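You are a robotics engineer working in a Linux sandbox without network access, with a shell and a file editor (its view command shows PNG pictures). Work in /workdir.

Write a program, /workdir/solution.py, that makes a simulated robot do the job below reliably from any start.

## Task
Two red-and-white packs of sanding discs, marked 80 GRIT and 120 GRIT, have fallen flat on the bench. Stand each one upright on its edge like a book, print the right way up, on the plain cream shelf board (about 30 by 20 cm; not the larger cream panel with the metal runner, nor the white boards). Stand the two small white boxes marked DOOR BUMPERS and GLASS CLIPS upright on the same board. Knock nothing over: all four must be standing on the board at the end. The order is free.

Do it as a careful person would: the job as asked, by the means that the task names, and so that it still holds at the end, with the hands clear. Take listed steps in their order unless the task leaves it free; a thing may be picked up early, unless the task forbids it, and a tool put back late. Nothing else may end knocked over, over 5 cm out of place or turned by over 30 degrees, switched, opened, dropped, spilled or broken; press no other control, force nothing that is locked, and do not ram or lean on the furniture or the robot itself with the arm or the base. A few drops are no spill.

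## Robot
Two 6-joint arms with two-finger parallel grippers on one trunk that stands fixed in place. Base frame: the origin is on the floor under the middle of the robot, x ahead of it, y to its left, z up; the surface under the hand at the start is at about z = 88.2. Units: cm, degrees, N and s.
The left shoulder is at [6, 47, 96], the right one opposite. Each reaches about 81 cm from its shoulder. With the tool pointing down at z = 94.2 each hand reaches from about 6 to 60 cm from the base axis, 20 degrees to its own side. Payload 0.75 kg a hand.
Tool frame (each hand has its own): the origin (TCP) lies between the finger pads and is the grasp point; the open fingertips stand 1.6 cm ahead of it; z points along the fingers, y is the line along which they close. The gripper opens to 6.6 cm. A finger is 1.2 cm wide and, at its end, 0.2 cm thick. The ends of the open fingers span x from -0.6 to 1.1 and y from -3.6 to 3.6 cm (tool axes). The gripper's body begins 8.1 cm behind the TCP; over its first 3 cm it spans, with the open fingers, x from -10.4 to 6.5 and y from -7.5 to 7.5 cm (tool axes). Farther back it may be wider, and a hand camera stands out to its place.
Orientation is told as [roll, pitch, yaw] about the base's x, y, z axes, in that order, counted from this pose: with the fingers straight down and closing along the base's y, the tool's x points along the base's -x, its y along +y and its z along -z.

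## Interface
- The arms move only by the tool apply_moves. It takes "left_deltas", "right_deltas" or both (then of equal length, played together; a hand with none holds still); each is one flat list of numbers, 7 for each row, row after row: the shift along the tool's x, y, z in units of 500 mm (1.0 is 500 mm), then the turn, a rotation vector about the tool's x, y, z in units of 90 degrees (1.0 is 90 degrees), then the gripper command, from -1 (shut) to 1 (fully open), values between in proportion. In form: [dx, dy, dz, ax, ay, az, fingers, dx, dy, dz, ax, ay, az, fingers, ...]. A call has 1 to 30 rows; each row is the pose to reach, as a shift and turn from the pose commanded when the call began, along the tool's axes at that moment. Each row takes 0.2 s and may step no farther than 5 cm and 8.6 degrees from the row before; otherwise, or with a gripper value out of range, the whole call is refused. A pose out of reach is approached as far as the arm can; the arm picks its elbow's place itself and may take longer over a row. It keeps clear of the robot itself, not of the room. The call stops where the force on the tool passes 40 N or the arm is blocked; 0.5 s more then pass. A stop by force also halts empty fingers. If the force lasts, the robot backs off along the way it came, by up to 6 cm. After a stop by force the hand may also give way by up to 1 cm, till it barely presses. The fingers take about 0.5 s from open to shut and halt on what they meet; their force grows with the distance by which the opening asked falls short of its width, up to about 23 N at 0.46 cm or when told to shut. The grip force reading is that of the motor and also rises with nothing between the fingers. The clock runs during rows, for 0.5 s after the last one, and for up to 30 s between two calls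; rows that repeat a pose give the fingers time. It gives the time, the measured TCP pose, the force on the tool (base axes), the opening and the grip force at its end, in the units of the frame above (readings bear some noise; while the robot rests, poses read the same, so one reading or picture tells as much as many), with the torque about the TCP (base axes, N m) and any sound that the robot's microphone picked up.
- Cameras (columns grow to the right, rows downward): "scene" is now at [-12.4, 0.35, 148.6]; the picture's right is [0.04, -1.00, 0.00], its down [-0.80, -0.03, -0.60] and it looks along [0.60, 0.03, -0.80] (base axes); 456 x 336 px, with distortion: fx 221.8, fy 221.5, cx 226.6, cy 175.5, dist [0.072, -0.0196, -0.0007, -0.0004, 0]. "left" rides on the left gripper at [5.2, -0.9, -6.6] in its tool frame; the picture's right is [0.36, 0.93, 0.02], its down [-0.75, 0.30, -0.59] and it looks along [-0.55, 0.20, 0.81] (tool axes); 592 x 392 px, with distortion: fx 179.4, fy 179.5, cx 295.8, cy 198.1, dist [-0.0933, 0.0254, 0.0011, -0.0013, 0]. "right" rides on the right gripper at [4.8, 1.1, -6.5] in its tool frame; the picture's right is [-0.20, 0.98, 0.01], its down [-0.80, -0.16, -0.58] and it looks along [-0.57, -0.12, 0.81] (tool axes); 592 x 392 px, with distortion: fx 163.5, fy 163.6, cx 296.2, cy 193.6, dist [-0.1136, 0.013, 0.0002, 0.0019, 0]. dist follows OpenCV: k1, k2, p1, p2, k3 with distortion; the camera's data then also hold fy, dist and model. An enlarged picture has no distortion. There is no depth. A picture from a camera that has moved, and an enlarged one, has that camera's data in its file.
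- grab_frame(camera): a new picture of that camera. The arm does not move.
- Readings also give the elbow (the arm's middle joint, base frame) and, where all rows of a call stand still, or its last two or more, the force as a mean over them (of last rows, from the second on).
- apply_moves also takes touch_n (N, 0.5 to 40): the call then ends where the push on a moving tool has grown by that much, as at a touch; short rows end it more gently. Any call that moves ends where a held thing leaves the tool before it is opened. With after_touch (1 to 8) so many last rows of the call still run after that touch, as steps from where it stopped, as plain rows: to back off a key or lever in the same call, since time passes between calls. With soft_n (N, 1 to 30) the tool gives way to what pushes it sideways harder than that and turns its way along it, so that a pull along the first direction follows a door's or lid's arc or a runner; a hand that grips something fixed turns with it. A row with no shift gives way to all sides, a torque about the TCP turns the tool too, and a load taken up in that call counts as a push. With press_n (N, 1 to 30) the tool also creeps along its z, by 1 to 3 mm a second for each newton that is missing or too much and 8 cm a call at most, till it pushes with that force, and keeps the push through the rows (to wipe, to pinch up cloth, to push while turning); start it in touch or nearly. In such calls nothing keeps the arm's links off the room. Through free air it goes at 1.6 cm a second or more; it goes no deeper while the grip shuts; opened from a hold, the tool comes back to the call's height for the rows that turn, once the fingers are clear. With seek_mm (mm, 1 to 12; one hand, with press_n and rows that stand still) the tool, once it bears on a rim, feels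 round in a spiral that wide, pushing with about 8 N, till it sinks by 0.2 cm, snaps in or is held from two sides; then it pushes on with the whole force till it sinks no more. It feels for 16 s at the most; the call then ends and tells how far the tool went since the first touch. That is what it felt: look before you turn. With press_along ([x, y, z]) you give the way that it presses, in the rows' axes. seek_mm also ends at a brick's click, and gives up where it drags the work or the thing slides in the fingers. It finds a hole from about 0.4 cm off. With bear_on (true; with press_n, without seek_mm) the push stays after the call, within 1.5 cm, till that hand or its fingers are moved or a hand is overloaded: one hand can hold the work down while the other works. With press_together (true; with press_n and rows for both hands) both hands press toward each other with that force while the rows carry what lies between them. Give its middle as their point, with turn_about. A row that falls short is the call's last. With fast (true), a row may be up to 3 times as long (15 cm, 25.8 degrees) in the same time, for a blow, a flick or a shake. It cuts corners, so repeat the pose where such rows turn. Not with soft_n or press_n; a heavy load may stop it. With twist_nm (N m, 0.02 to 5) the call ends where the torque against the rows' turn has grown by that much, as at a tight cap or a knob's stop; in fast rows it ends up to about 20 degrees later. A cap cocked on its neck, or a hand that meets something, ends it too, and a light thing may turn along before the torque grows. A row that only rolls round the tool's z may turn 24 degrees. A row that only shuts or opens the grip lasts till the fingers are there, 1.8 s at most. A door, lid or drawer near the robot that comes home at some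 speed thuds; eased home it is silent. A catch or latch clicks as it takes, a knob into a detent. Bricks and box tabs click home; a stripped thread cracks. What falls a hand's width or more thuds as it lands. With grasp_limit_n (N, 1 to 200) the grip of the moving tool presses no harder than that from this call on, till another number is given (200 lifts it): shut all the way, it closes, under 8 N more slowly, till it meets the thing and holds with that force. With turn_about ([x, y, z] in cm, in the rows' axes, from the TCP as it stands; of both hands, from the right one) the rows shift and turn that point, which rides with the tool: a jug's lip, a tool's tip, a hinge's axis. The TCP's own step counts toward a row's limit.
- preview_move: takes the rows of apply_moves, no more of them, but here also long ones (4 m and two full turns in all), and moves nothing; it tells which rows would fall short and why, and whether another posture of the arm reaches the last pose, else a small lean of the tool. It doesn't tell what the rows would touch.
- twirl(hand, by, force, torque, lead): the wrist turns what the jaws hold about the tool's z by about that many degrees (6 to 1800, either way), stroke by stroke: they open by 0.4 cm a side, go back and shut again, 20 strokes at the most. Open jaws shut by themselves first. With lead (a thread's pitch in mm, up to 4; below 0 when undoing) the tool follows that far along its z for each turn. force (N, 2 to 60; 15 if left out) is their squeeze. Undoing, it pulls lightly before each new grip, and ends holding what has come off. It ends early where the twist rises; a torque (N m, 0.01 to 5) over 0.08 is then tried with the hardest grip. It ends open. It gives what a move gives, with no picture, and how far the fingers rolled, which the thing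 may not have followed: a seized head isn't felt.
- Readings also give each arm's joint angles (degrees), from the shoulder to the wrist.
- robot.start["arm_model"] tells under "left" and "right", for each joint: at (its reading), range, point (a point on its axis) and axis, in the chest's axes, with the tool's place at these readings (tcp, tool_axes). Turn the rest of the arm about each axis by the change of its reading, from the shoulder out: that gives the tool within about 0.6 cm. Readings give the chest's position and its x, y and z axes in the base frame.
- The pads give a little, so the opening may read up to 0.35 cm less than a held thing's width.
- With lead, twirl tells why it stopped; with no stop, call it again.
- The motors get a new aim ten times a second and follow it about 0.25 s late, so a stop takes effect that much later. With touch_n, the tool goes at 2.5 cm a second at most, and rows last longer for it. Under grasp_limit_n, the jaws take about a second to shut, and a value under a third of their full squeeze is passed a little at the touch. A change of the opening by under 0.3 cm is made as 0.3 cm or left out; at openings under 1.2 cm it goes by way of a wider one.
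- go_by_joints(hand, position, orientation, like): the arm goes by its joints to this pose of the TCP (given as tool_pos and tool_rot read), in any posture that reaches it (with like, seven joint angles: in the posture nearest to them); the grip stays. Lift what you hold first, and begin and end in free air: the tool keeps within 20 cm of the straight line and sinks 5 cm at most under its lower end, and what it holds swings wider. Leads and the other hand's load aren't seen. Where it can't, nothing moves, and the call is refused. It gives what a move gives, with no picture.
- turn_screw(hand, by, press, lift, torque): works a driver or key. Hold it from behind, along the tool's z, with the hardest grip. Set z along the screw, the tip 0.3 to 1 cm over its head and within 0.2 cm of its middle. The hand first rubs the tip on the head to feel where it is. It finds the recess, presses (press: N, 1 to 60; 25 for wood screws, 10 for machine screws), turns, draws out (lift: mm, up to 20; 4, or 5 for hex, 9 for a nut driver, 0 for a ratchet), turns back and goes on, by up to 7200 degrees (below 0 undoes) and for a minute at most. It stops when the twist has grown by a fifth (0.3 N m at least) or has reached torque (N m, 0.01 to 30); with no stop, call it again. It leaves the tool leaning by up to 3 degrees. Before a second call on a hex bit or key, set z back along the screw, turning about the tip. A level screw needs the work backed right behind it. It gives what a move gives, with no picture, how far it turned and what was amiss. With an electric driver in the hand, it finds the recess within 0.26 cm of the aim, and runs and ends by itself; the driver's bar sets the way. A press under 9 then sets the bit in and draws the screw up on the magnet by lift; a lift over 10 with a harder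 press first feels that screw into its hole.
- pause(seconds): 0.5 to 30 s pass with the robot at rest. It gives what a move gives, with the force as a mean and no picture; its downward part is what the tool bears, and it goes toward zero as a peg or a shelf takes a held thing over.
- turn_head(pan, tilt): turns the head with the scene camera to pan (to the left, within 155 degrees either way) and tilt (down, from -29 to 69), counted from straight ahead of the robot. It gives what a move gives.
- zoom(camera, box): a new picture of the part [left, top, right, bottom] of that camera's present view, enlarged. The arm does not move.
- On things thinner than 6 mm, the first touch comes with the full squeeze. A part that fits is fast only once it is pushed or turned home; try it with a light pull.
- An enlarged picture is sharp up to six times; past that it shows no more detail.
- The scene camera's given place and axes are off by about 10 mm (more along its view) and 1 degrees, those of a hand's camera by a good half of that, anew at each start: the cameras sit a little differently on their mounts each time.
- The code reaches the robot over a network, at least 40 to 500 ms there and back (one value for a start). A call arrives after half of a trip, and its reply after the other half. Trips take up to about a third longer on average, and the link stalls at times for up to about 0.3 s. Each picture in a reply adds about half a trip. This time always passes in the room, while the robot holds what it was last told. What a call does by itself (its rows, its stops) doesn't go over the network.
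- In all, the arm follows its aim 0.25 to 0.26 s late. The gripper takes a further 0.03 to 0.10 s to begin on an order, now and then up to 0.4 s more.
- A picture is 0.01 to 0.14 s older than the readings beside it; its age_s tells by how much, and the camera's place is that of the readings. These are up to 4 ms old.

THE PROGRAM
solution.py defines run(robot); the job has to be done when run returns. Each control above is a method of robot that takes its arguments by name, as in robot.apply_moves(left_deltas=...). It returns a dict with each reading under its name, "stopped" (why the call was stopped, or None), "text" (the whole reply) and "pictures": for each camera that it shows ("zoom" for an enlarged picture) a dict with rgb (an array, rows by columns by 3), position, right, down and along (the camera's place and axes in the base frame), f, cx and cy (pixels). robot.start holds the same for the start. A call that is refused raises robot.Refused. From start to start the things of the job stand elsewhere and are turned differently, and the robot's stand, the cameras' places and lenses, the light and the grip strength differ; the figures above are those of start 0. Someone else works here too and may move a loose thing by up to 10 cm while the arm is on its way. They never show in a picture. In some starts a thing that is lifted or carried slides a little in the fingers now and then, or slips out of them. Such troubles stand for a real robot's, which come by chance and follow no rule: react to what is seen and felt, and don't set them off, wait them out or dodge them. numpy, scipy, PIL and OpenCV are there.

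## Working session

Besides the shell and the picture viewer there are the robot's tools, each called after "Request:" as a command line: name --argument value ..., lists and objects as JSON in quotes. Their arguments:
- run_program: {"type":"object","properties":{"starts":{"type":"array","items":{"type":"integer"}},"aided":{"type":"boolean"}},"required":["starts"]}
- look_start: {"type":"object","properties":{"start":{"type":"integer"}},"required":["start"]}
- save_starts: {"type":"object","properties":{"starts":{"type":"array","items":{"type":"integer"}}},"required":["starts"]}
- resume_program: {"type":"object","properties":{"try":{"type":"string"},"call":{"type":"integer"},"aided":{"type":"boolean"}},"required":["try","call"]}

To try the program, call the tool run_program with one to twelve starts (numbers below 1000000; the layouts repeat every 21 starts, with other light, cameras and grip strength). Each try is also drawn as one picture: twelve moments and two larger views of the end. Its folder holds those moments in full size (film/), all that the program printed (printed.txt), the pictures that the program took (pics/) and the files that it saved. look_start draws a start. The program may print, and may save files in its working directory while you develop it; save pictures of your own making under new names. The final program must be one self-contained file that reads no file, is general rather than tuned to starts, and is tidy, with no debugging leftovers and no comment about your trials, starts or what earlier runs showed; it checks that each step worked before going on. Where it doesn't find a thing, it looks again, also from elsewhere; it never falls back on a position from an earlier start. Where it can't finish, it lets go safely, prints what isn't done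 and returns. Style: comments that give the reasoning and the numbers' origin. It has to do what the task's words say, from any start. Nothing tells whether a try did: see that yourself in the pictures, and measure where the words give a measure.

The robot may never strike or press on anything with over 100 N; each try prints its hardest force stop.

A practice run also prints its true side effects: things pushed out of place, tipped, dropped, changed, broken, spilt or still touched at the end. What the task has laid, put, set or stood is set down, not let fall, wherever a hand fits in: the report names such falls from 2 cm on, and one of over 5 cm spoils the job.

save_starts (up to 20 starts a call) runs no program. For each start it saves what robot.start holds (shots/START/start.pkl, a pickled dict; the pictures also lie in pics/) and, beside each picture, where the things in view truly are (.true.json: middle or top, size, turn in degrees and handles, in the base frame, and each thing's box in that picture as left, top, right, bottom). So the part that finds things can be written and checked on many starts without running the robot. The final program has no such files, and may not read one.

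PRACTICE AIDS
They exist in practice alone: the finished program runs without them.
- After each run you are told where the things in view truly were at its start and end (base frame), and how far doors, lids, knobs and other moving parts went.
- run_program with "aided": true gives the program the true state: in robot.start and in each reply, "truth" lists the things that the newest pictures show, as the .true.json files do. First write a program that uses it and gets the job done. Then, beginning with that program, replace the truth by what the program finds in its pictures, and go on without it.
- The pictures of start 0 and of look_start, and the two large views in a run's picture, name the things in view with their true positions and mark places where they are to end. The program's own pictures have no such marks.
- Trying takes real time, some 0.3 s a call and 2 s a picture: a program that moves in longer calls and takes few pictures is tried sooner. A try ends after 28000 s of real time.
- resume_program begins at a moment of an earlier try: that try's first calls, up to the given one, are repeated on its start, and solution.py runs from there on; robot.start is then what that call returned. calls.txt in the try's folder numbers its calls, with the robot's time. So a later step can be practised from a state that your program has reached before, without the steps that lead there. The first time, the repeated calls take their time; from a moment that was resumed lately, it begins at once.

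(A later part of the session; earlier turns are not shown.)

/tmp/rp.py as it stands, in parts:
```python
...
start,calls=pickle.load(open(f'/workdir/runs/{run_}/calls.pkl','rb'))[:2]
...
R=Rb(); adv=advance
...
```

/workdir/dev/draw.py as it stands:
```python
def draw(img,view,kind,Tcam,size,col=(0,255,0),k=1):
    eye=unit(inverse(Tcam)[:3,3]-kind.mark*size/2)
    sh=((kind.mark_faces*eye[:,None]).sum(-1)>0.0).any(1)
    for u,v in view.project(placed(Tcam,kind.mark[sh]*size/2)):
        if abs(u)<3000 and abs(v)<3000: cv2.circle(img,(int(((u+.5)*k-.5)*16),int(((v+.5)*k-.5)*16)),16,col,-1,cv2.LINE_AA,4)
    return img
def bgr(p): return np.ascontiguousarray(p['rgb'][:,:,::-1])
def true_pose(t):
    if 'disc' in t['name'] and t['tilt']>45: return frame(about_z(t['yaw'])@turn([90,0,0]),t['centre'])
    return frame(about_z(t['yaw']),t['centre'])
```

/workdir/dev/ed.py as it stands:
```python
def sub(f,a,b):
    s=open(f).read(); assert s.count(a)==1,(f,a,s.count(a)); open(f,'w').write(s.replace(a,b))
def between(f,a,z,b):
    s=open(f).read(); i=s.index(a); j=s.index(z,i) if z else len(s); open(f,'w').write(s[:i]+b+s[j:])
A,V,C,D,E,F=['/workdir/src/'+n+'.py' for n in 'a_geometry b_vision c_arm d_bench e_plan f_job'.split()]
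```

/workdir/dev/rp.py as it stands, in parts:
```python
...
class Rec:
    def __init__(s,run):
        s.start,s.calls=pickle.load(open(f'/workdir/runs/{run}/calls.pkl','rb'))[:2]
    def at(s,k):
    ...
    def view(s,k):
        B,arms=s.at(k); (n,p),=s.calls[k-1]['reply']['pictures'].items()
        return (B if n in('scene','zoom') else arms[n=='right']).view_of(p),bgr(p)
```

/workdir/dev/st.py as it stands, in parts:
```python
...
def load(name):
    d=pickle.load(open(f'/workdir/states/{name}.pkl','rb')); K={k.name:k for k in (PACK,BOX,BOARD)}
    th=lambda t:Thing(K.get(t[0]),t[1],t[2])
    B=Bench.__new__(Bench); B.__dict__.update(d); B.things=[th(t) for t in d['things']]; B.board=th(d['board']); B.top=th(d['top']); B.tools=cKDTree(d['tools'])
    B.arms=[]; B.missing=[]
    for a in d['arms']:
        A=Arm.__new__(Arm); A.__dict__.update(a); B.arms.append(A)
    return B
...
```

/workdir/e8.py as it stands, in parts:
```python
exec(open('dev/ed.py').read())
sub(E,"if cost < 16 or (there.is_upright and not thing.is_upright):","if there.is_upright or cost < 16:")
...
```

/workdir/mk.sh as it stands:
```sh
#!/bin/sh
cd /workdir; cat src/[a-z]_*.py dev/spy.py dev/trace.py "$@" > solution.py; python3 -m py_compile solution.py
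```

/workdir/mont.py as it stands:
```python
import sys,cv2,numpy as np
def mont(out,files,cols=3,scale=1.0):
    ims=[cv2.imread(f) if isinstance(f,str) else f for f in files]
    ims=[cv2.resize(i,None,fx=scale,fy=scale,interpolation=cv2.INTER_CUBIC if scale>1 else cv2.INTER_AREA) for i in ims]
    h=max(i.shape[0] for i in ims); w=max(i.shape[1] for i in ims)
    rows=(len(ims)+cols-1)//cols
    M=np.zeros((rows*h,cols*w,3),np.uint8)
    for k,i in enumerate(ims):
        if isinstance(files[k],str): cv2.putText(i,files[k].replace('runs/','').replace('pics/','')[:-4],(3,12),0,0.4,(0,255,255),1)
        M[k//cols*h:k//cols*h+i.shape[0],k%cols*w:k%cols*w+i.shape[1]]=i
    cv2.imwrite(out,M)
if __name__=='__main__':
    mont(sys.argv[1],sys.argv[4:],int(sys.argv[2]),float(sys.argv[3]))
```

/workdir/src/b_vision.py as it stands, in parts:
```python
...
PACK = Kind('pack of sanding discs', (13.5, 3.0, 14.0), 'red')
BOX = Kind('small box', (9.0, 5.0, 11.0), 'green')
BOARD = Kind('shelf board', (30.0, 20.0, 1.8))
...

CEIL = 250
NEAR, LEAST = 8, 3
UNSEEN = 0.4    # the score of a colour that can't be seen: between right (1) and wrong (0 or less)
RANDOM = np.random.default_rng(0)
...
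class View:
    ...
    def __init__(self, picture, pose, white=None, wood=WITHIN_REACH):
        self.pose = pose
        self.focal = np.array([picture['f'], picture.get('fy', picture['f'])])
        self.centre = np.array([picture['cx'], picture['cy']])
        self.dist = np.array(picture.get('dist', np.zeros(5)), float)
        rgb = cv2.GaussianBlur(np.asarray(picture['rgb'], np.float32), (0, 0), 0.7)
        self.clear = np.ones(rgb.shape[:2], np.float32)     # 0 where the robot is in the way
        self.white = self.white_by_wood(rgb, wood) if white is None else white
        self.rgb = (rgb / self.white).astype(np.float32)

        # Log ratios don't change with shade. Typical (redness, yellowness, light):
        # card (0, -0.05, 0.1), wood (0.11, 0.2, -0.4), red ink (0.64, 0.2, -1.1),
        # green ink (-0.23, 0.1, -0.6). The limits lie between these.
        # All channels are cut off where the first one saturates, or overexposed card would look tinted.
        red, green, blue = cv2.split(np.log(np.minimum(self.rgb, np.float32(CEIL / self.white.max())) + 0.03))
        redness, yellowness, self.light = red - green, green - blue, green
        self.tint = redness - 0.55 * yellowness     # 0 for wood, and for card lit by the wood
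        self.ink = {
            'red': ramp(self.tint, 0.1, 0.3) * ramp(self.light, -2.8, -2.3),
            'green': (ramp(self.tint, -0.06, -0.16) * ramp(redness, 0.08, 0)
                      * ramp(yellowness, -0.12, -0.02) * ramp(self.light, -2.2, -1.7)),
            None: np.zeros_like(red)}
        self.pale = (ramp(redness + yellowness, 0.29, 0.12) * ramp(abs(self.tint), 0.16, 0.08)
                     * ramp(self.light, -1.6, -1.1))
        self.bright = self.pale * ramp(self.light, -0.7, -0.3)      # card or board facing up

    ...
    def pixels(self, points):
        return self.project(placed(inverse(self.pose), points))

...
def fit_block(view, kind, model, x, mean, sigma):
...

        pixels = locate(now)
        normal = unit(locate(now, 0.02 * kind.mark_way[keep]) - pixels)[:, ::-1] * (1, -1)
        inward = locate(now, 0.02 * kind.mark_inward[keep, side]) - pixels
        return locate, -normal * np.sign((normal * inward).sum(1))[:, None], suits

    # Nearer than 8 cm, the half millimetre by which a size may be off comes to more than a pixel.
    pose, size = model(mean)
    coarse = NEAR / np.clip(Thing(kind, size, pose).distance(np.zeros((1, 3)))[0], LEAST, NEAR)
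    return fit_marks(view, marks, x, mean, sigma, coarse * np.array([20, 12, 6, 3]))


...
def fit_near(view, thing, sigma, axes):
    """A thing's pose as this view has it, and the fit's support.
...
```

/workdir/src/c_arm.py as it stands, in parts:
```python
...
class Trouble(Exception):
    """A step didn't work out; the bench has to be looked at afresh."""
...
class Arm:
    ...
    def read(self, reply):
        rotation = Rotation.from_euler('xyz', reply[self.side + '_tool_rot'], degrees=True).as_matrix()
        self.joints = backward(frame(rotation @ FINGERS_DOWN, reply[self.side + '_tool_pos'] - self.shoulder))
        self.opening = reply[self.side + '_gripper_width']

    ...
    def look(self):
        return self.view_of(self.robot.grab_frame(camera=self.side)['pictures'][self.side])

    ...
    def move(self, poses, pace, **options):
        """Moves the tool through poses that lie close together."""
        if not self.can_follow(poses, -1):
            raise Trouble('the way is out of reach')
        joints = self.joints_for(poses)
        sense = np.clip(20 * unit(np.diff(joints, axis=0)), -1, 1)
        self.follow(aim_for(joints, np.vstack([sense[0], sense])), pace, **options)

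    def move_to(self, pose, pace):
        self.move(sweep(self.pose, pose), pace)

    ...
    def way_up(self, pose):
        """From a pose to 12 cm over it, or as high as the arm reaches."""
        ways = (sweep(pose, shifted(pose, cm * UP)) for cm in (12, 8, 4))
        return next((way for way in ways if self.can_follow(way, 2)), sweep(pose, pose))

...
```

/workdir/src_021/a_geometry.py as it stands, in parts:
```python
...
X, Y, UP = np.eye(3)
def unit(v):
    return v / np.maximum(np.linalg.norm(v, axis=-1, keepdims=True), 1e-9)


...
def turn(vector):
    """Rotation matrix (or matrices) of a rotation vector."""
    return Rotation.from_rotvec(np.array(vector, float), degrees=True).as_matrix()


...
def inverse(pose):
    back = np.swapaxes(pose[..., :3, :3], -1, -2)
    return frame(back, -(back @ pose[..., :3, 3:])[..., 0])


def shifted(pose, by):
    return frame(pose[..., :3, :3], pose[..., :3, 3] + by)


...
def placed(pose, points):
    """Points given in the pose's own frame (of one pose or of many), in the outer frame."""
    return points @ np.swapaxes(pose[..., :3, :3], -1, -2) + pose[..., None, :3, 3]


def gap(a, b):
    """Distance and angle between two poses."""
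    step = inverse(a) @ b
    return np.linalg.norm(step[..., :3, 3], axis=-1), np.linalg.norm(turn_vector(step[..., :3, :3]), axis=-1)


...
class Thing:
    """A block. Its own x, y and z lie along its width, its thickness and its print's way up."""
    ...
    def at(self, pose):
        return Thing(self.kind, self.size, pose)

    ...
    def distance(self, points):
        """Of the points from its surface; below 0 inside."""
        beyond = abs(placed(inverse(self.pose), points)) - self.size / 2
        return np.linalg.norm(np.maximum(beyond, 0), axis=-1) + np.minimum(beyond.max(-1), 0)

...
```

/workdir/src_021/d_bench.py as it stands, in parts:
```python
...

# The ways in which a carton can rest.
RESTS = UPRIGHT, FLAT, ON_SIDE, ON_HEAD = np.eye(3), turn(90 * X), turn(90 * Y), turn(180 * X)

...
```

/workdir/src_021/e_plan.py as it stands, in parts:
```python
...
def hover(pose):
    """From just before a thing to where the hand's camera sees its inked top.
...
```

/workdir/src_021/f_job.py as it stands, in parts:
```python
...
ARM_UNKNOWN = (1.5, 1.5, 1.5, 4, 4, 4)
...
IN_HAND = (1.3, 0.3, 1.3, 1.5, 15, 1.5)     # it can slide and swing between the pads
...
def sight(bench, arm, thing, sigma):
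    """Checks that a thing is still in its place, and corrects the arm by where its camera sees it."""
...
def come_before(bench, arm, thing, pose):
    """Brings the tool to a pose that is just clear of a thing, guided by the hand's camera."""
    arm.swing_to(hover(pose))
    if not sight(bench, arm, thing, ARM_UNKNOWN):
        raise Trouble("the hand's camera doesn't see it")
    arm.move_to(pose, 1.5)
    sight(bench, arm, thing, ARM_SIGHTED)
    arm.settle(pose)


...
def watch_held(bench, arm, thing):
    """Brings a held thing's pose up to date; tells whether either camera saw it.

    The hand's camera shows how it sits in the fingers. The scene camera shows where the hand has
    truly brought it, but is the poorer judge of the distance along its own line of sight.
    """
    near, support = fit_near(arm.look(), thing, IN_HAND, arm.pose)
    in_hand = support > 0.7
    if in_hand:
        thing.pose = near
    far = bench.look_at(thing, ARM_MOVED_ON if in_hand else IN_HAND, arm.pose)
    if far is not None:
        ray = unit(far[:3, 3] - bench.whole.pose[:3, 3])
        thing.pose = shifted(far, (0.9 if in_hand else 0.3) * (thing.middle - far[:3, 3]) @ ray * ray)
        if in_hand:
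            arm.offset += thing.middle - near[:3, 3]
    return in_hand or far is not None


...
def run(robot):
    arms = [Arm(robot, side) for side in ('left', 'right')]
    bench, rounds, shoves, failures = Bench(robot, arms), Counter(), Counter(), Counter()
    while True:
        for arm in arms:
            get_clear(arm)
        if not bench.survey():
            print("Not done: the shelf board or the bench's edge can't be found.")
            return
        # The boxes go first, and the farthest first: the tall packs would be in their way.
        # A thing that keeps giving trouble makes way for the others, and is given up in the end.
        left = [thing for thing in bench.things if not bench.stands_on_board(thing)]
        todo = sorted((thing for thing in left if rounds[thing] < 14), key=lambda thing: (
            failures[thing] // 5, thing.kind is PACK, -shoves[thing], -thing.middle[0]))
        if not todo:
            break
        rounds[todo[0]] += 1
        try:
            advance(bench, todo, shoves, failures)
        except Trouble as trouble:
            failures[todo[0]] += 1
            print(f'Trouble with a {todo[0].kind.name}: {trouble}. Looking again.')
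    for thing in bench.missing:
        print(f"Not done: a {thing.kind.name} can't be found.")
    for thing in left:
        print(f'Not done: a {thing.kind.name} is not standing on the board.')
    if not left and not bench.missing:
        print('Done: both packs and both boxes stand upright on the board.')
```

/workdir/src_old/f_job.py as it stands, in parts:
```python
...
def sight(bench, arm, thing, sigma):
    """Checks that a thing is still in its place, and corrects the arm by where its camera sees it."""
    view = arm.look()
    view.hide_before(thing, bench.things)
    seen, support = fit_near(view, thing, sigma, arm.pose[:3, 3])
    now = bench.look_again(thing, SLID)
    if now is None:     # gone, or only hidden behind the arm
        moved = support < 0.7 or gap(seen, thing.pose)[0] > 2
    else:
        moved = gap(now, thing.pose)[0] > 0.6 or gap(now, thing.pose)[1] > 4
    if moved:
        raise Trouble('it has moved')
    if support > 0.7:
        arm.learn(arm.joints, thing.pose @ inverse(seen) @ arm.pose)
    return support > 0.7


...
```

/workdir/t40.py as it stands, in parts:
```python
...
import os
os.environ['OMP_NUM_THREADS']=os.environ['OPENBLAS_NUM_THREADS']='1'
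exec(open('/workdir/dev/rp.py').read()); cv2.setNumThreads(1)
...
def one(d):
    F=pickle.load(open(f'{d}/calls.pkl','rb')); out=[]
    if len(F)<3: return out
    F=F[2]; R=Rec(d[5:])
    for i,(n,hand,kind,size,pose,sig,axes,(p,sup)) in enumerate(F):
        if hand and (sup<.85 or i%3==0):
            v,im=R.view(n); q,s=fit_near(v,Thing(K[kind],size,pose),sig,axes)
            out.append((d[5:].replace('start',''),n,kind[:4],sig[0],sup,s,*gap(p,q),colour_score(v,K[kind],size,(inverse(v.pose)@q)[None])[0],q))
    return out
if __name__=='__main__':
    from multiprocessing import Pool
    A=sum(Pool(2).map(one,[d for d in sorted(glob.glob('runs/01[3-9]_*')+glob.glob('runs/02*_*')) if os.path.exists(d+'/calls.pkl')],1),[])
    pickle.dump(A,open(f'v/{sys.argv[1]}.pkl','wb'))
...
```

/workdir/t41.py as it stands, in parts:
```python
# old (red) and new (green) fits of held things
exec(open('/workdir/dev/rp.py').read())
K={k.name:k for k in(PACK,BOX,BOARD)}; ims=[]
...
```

View /workdir/v/p.png

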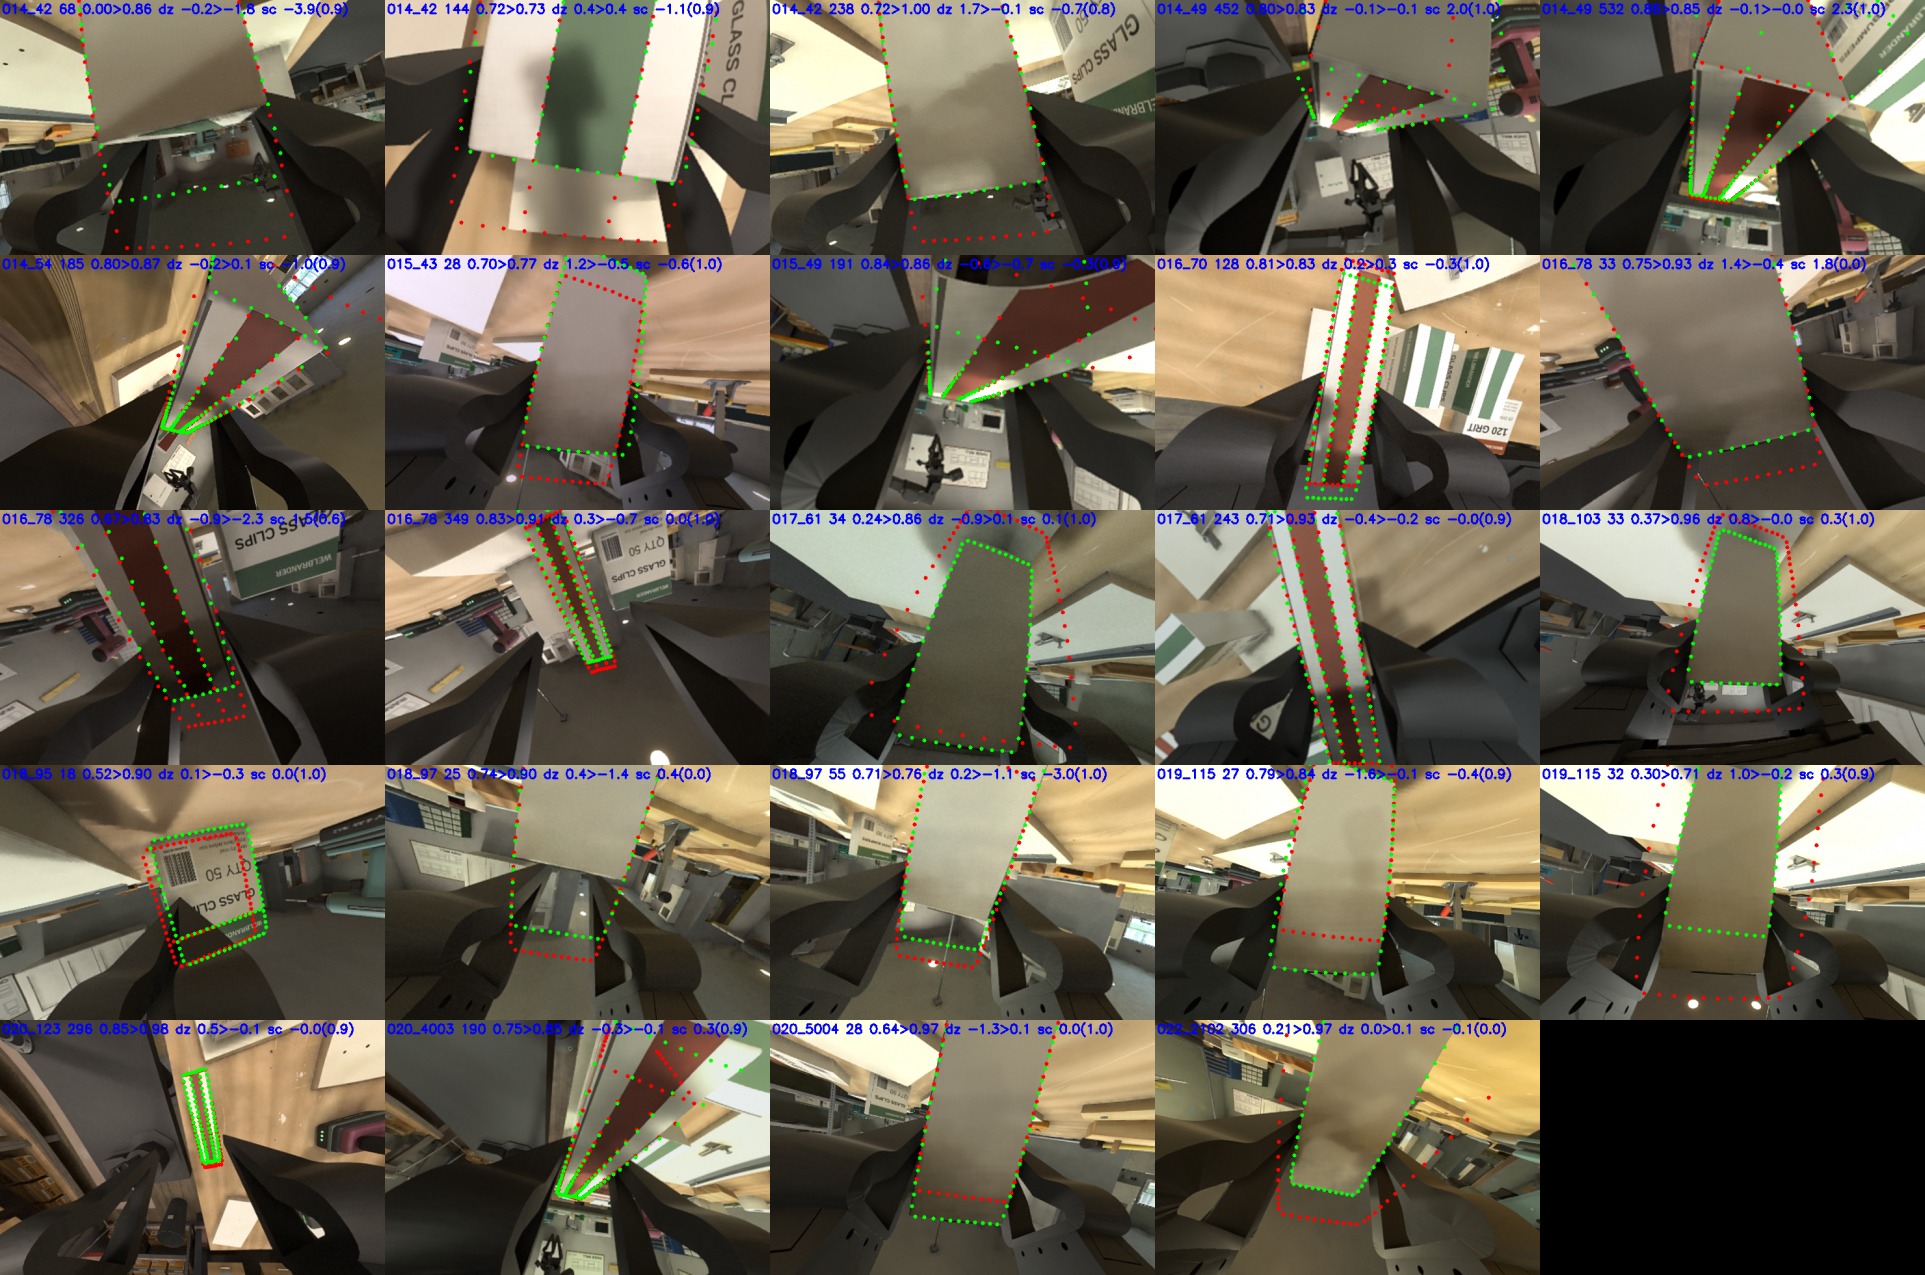

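```bash
cd /workdir && cat > t42.py <<'E'
# held fits with and without a slid-down start
import os
os.environ['OMP_NUM_THREADS']=os.environ['OPENBLAS_NUM_THREADS']='1'
exec(open('/workdir/dev/rp.py').read()); cv2.setNumThreads(1)
K={k.name:k for k in(PACK,BOX,BOARD)}
def one(d):
    F=pickle.load(open(f'{d}/calls.pkl','rb')); out=[]
    if len(F)<3: return out
    F=F[2]; R=Rec(d[5:])
    for i,(n,hand,kind,size,pose,sig,axes,(p,sup)) in enumerate(F):
        if hand and sig[0]==1.3:
            v,im=R.view(n); k=K[kind]; (p,s0),(q,s1)=[fit_near(v,Thing(k,size,shifted(pose,-cm*UP)),sig,axes) for cm in (0,3)]
            sc=F[i+1][-1]; txt=f'{d[5:].replace("start","")} {n} {s0:.2f}>{s1:.2f} dz {(p-pose)[2,3]:.1f}>{(q-pose)[2,3]:.1f} sc {(sc[0]-pose)[2,3]:.1f}({sc[1]:.1f})'
            if s1>max(.7,s0) and (gap(p,q)[0]>.8 or s0<=.7):
                for P,col in((p,(0,0,255)),(q,(0,255,0))):
                    eye=unit(placed(inverse(P),v.pose[None,:3,3])[0]-k.mark*size/2); sh=((k.mark_faces*eye[:,None]).sum(-1)>.1).any(1)
                    for u in v.pixels(placed(P,k.mark[sh]*size/2)):
                        if abs(u).max()<2000: cv2.circle(im,tuple(np.rint(u).astype(int)),3,col,-1)
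                cv2.putText(im,txt,(3,20),0,.65,(255,0,0),2)
            else: im=None
            out.append((txt,s0,s1,im))
    return out
if __name__=='__main__':
    from multiprocessing import Pool
    A=sum(Pool(2).map(one,[d for d in sorted(glob.glob('runs/01[3-9]_*')+glob.glob('runs/02*_*')) if os.path.exists(d+'/calls.pkl')],1),[])
    print(len(A),sum(a[1]>.7 for a in A),sum(max(a[1:3])>.7 for a in A))
    A=[a for a in A if a[3] is not None]
    for a in A: print(a[0])
    mont('/workdir/v/p.png',[a[3] for a in A][:30],6,.54)
E
time python3 t42.py
```

```text
567 547 551
013_57 33 0.90>0.92 dz 0.0>-2.3 sc 0.2(0.0)
014_45 114 0.86>0.91 dz -0.8>-0.9 sc -0.1(0.8)
014_49 495 0.86>0.89 dz -0.5>-0.5 sc 1.5(1.0)
015_43 28 0.74>0.82 dz -0.5>-2.9 sc -0.6(1.0)
016_78 28 0.54>1.00 dz 0.1>-2.9 sc -2.8(0.9)
018_89 154 0.66>0.85 dz 1.5>-1.0 sc 0.4(1.0)
018_89 160 0.66>0.85 dz 1.6>-0.5 sc 1.0(0.9)
018_97 55 0.75>0.89 dz -1.0>-3.4 sc -3.0(1.0)
018_97 60 0.69>1.00 dz -0.6>-3.6 sc -0.4(0.9)
019_115 27 0.81>0.84 dz -0.1>-3.2 sc -0.4(0.9)
022_2103 104 0.85>0.86 dz 0.4>-1.2 sc -0.7(0.0)
real	2m12.969s
user	4m6.527s
sys	0m3.332s
```

View /workdir/v/p.png

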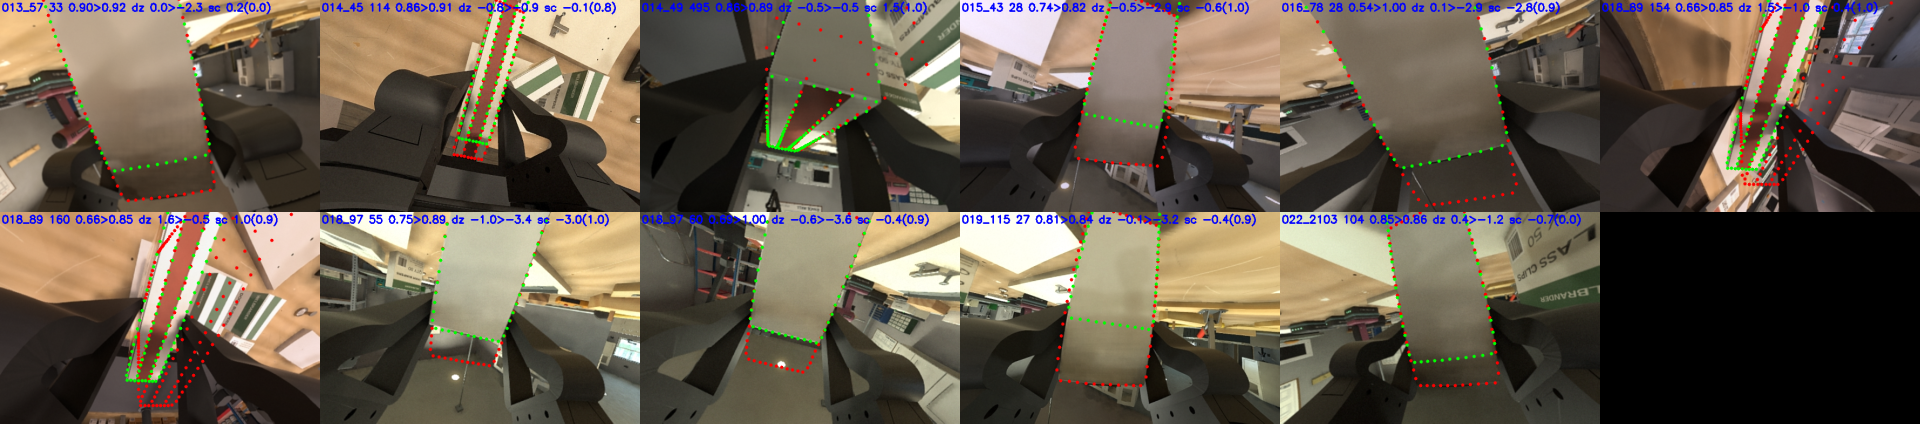

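```bash
cd /workdir && python3 - <<'E'
exec(open('dev/ed.py').read())
sub(V,"CEIL = 250\nNEAR, LEAST = 8, 3\n","")
sub(V,"np.float32(CEIL / self.white.max())","np.float32(250 / self.white.max())")
sub(V,"coarse = NEAR / np.clip(Thing(kind, size, pose).distance(np.zeros((1, 3)))[0], LEAST, NEAR)","coarse = 8 / np.clip(Thing(kind, size, pose).distance(np.zeros((1, 3)))[0], 3, 8)")
sub(F,'''    if not sight(bench, arm, thing, ARM_UNKNOWN):
        raise Trouble("the hand's camera doesn't see it")
''','''    if not sight(bench, arm, thing, ARM_UNKNOWN):
        arm.move(arm.way_up(hover(pose))[:4], 1.5)      # from a little higher, more of its inked top shows
        if not sight(bench, arm, thing, ARM_UNKNOWN):
            raise Trouble("the hand's camera doesn't see it")
        arm.move_to(hover(pose), 1.5)
''')
sub(F,'''    near, support = fit_near(arm.look(), thing, IN_HAND, arm.pose)
''','''    view = arm.look()
    near, support = fit_near(view, thing, IN_HAND, arm.pose)
    # A long slide takes its top edge beyond that fit's range. Its sides fit at any height, so a fit
    # that begins lower down counts only if it is clearly the better one.
    lower, lower_support = fit_near(view, thing.at(shifted(thing.pose, -3 * UP)), IN_HAND, arm.pose)
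    if lower_support > support + 0.1:
        near, support = lower, lower_support
''')
sub(F,"rounds[thing] < 14","rounds[thing] < 20")
sub(D,'''# The ways in which a carton can rest.
RESTS = UPRIGHT, FLAT, ON_SIDE, ON_HEAD = np.eye(3), turn(90 * X), turn(90 * Y), turn(180 * X)''','''# The ways in which a carton can rest; the last is on its head.
UPRIGHT, FLAT, ON_SIDE = np.eye(3), turn(90 * X), turn(90 * Y)
RESTS = UPRIGHT, FLAT, ON_SIDE, turn(180 * X)''')
E
time J=2 python3 t33.py src runs/019_* runs/020_* runs/022_* runs/018_* runs/016_* runs/015_* runs/013_* | cut -c1-170 | awk '{ if ($0 ~ /MISS| F|False|miss [1-9]/ || NF<8) print; n++ } END {print n}'
```

```text
208 [208 208 208]
53
real	4m51.645s
user	9m6.522s
sys	0m12.470s
```

```bash
cd /workdir && ./mk.sh && cp -r src src_023 && df -h /workdir | tail -1
```

```text
/dev/vda        252G  8.1G   74G  10% /
```

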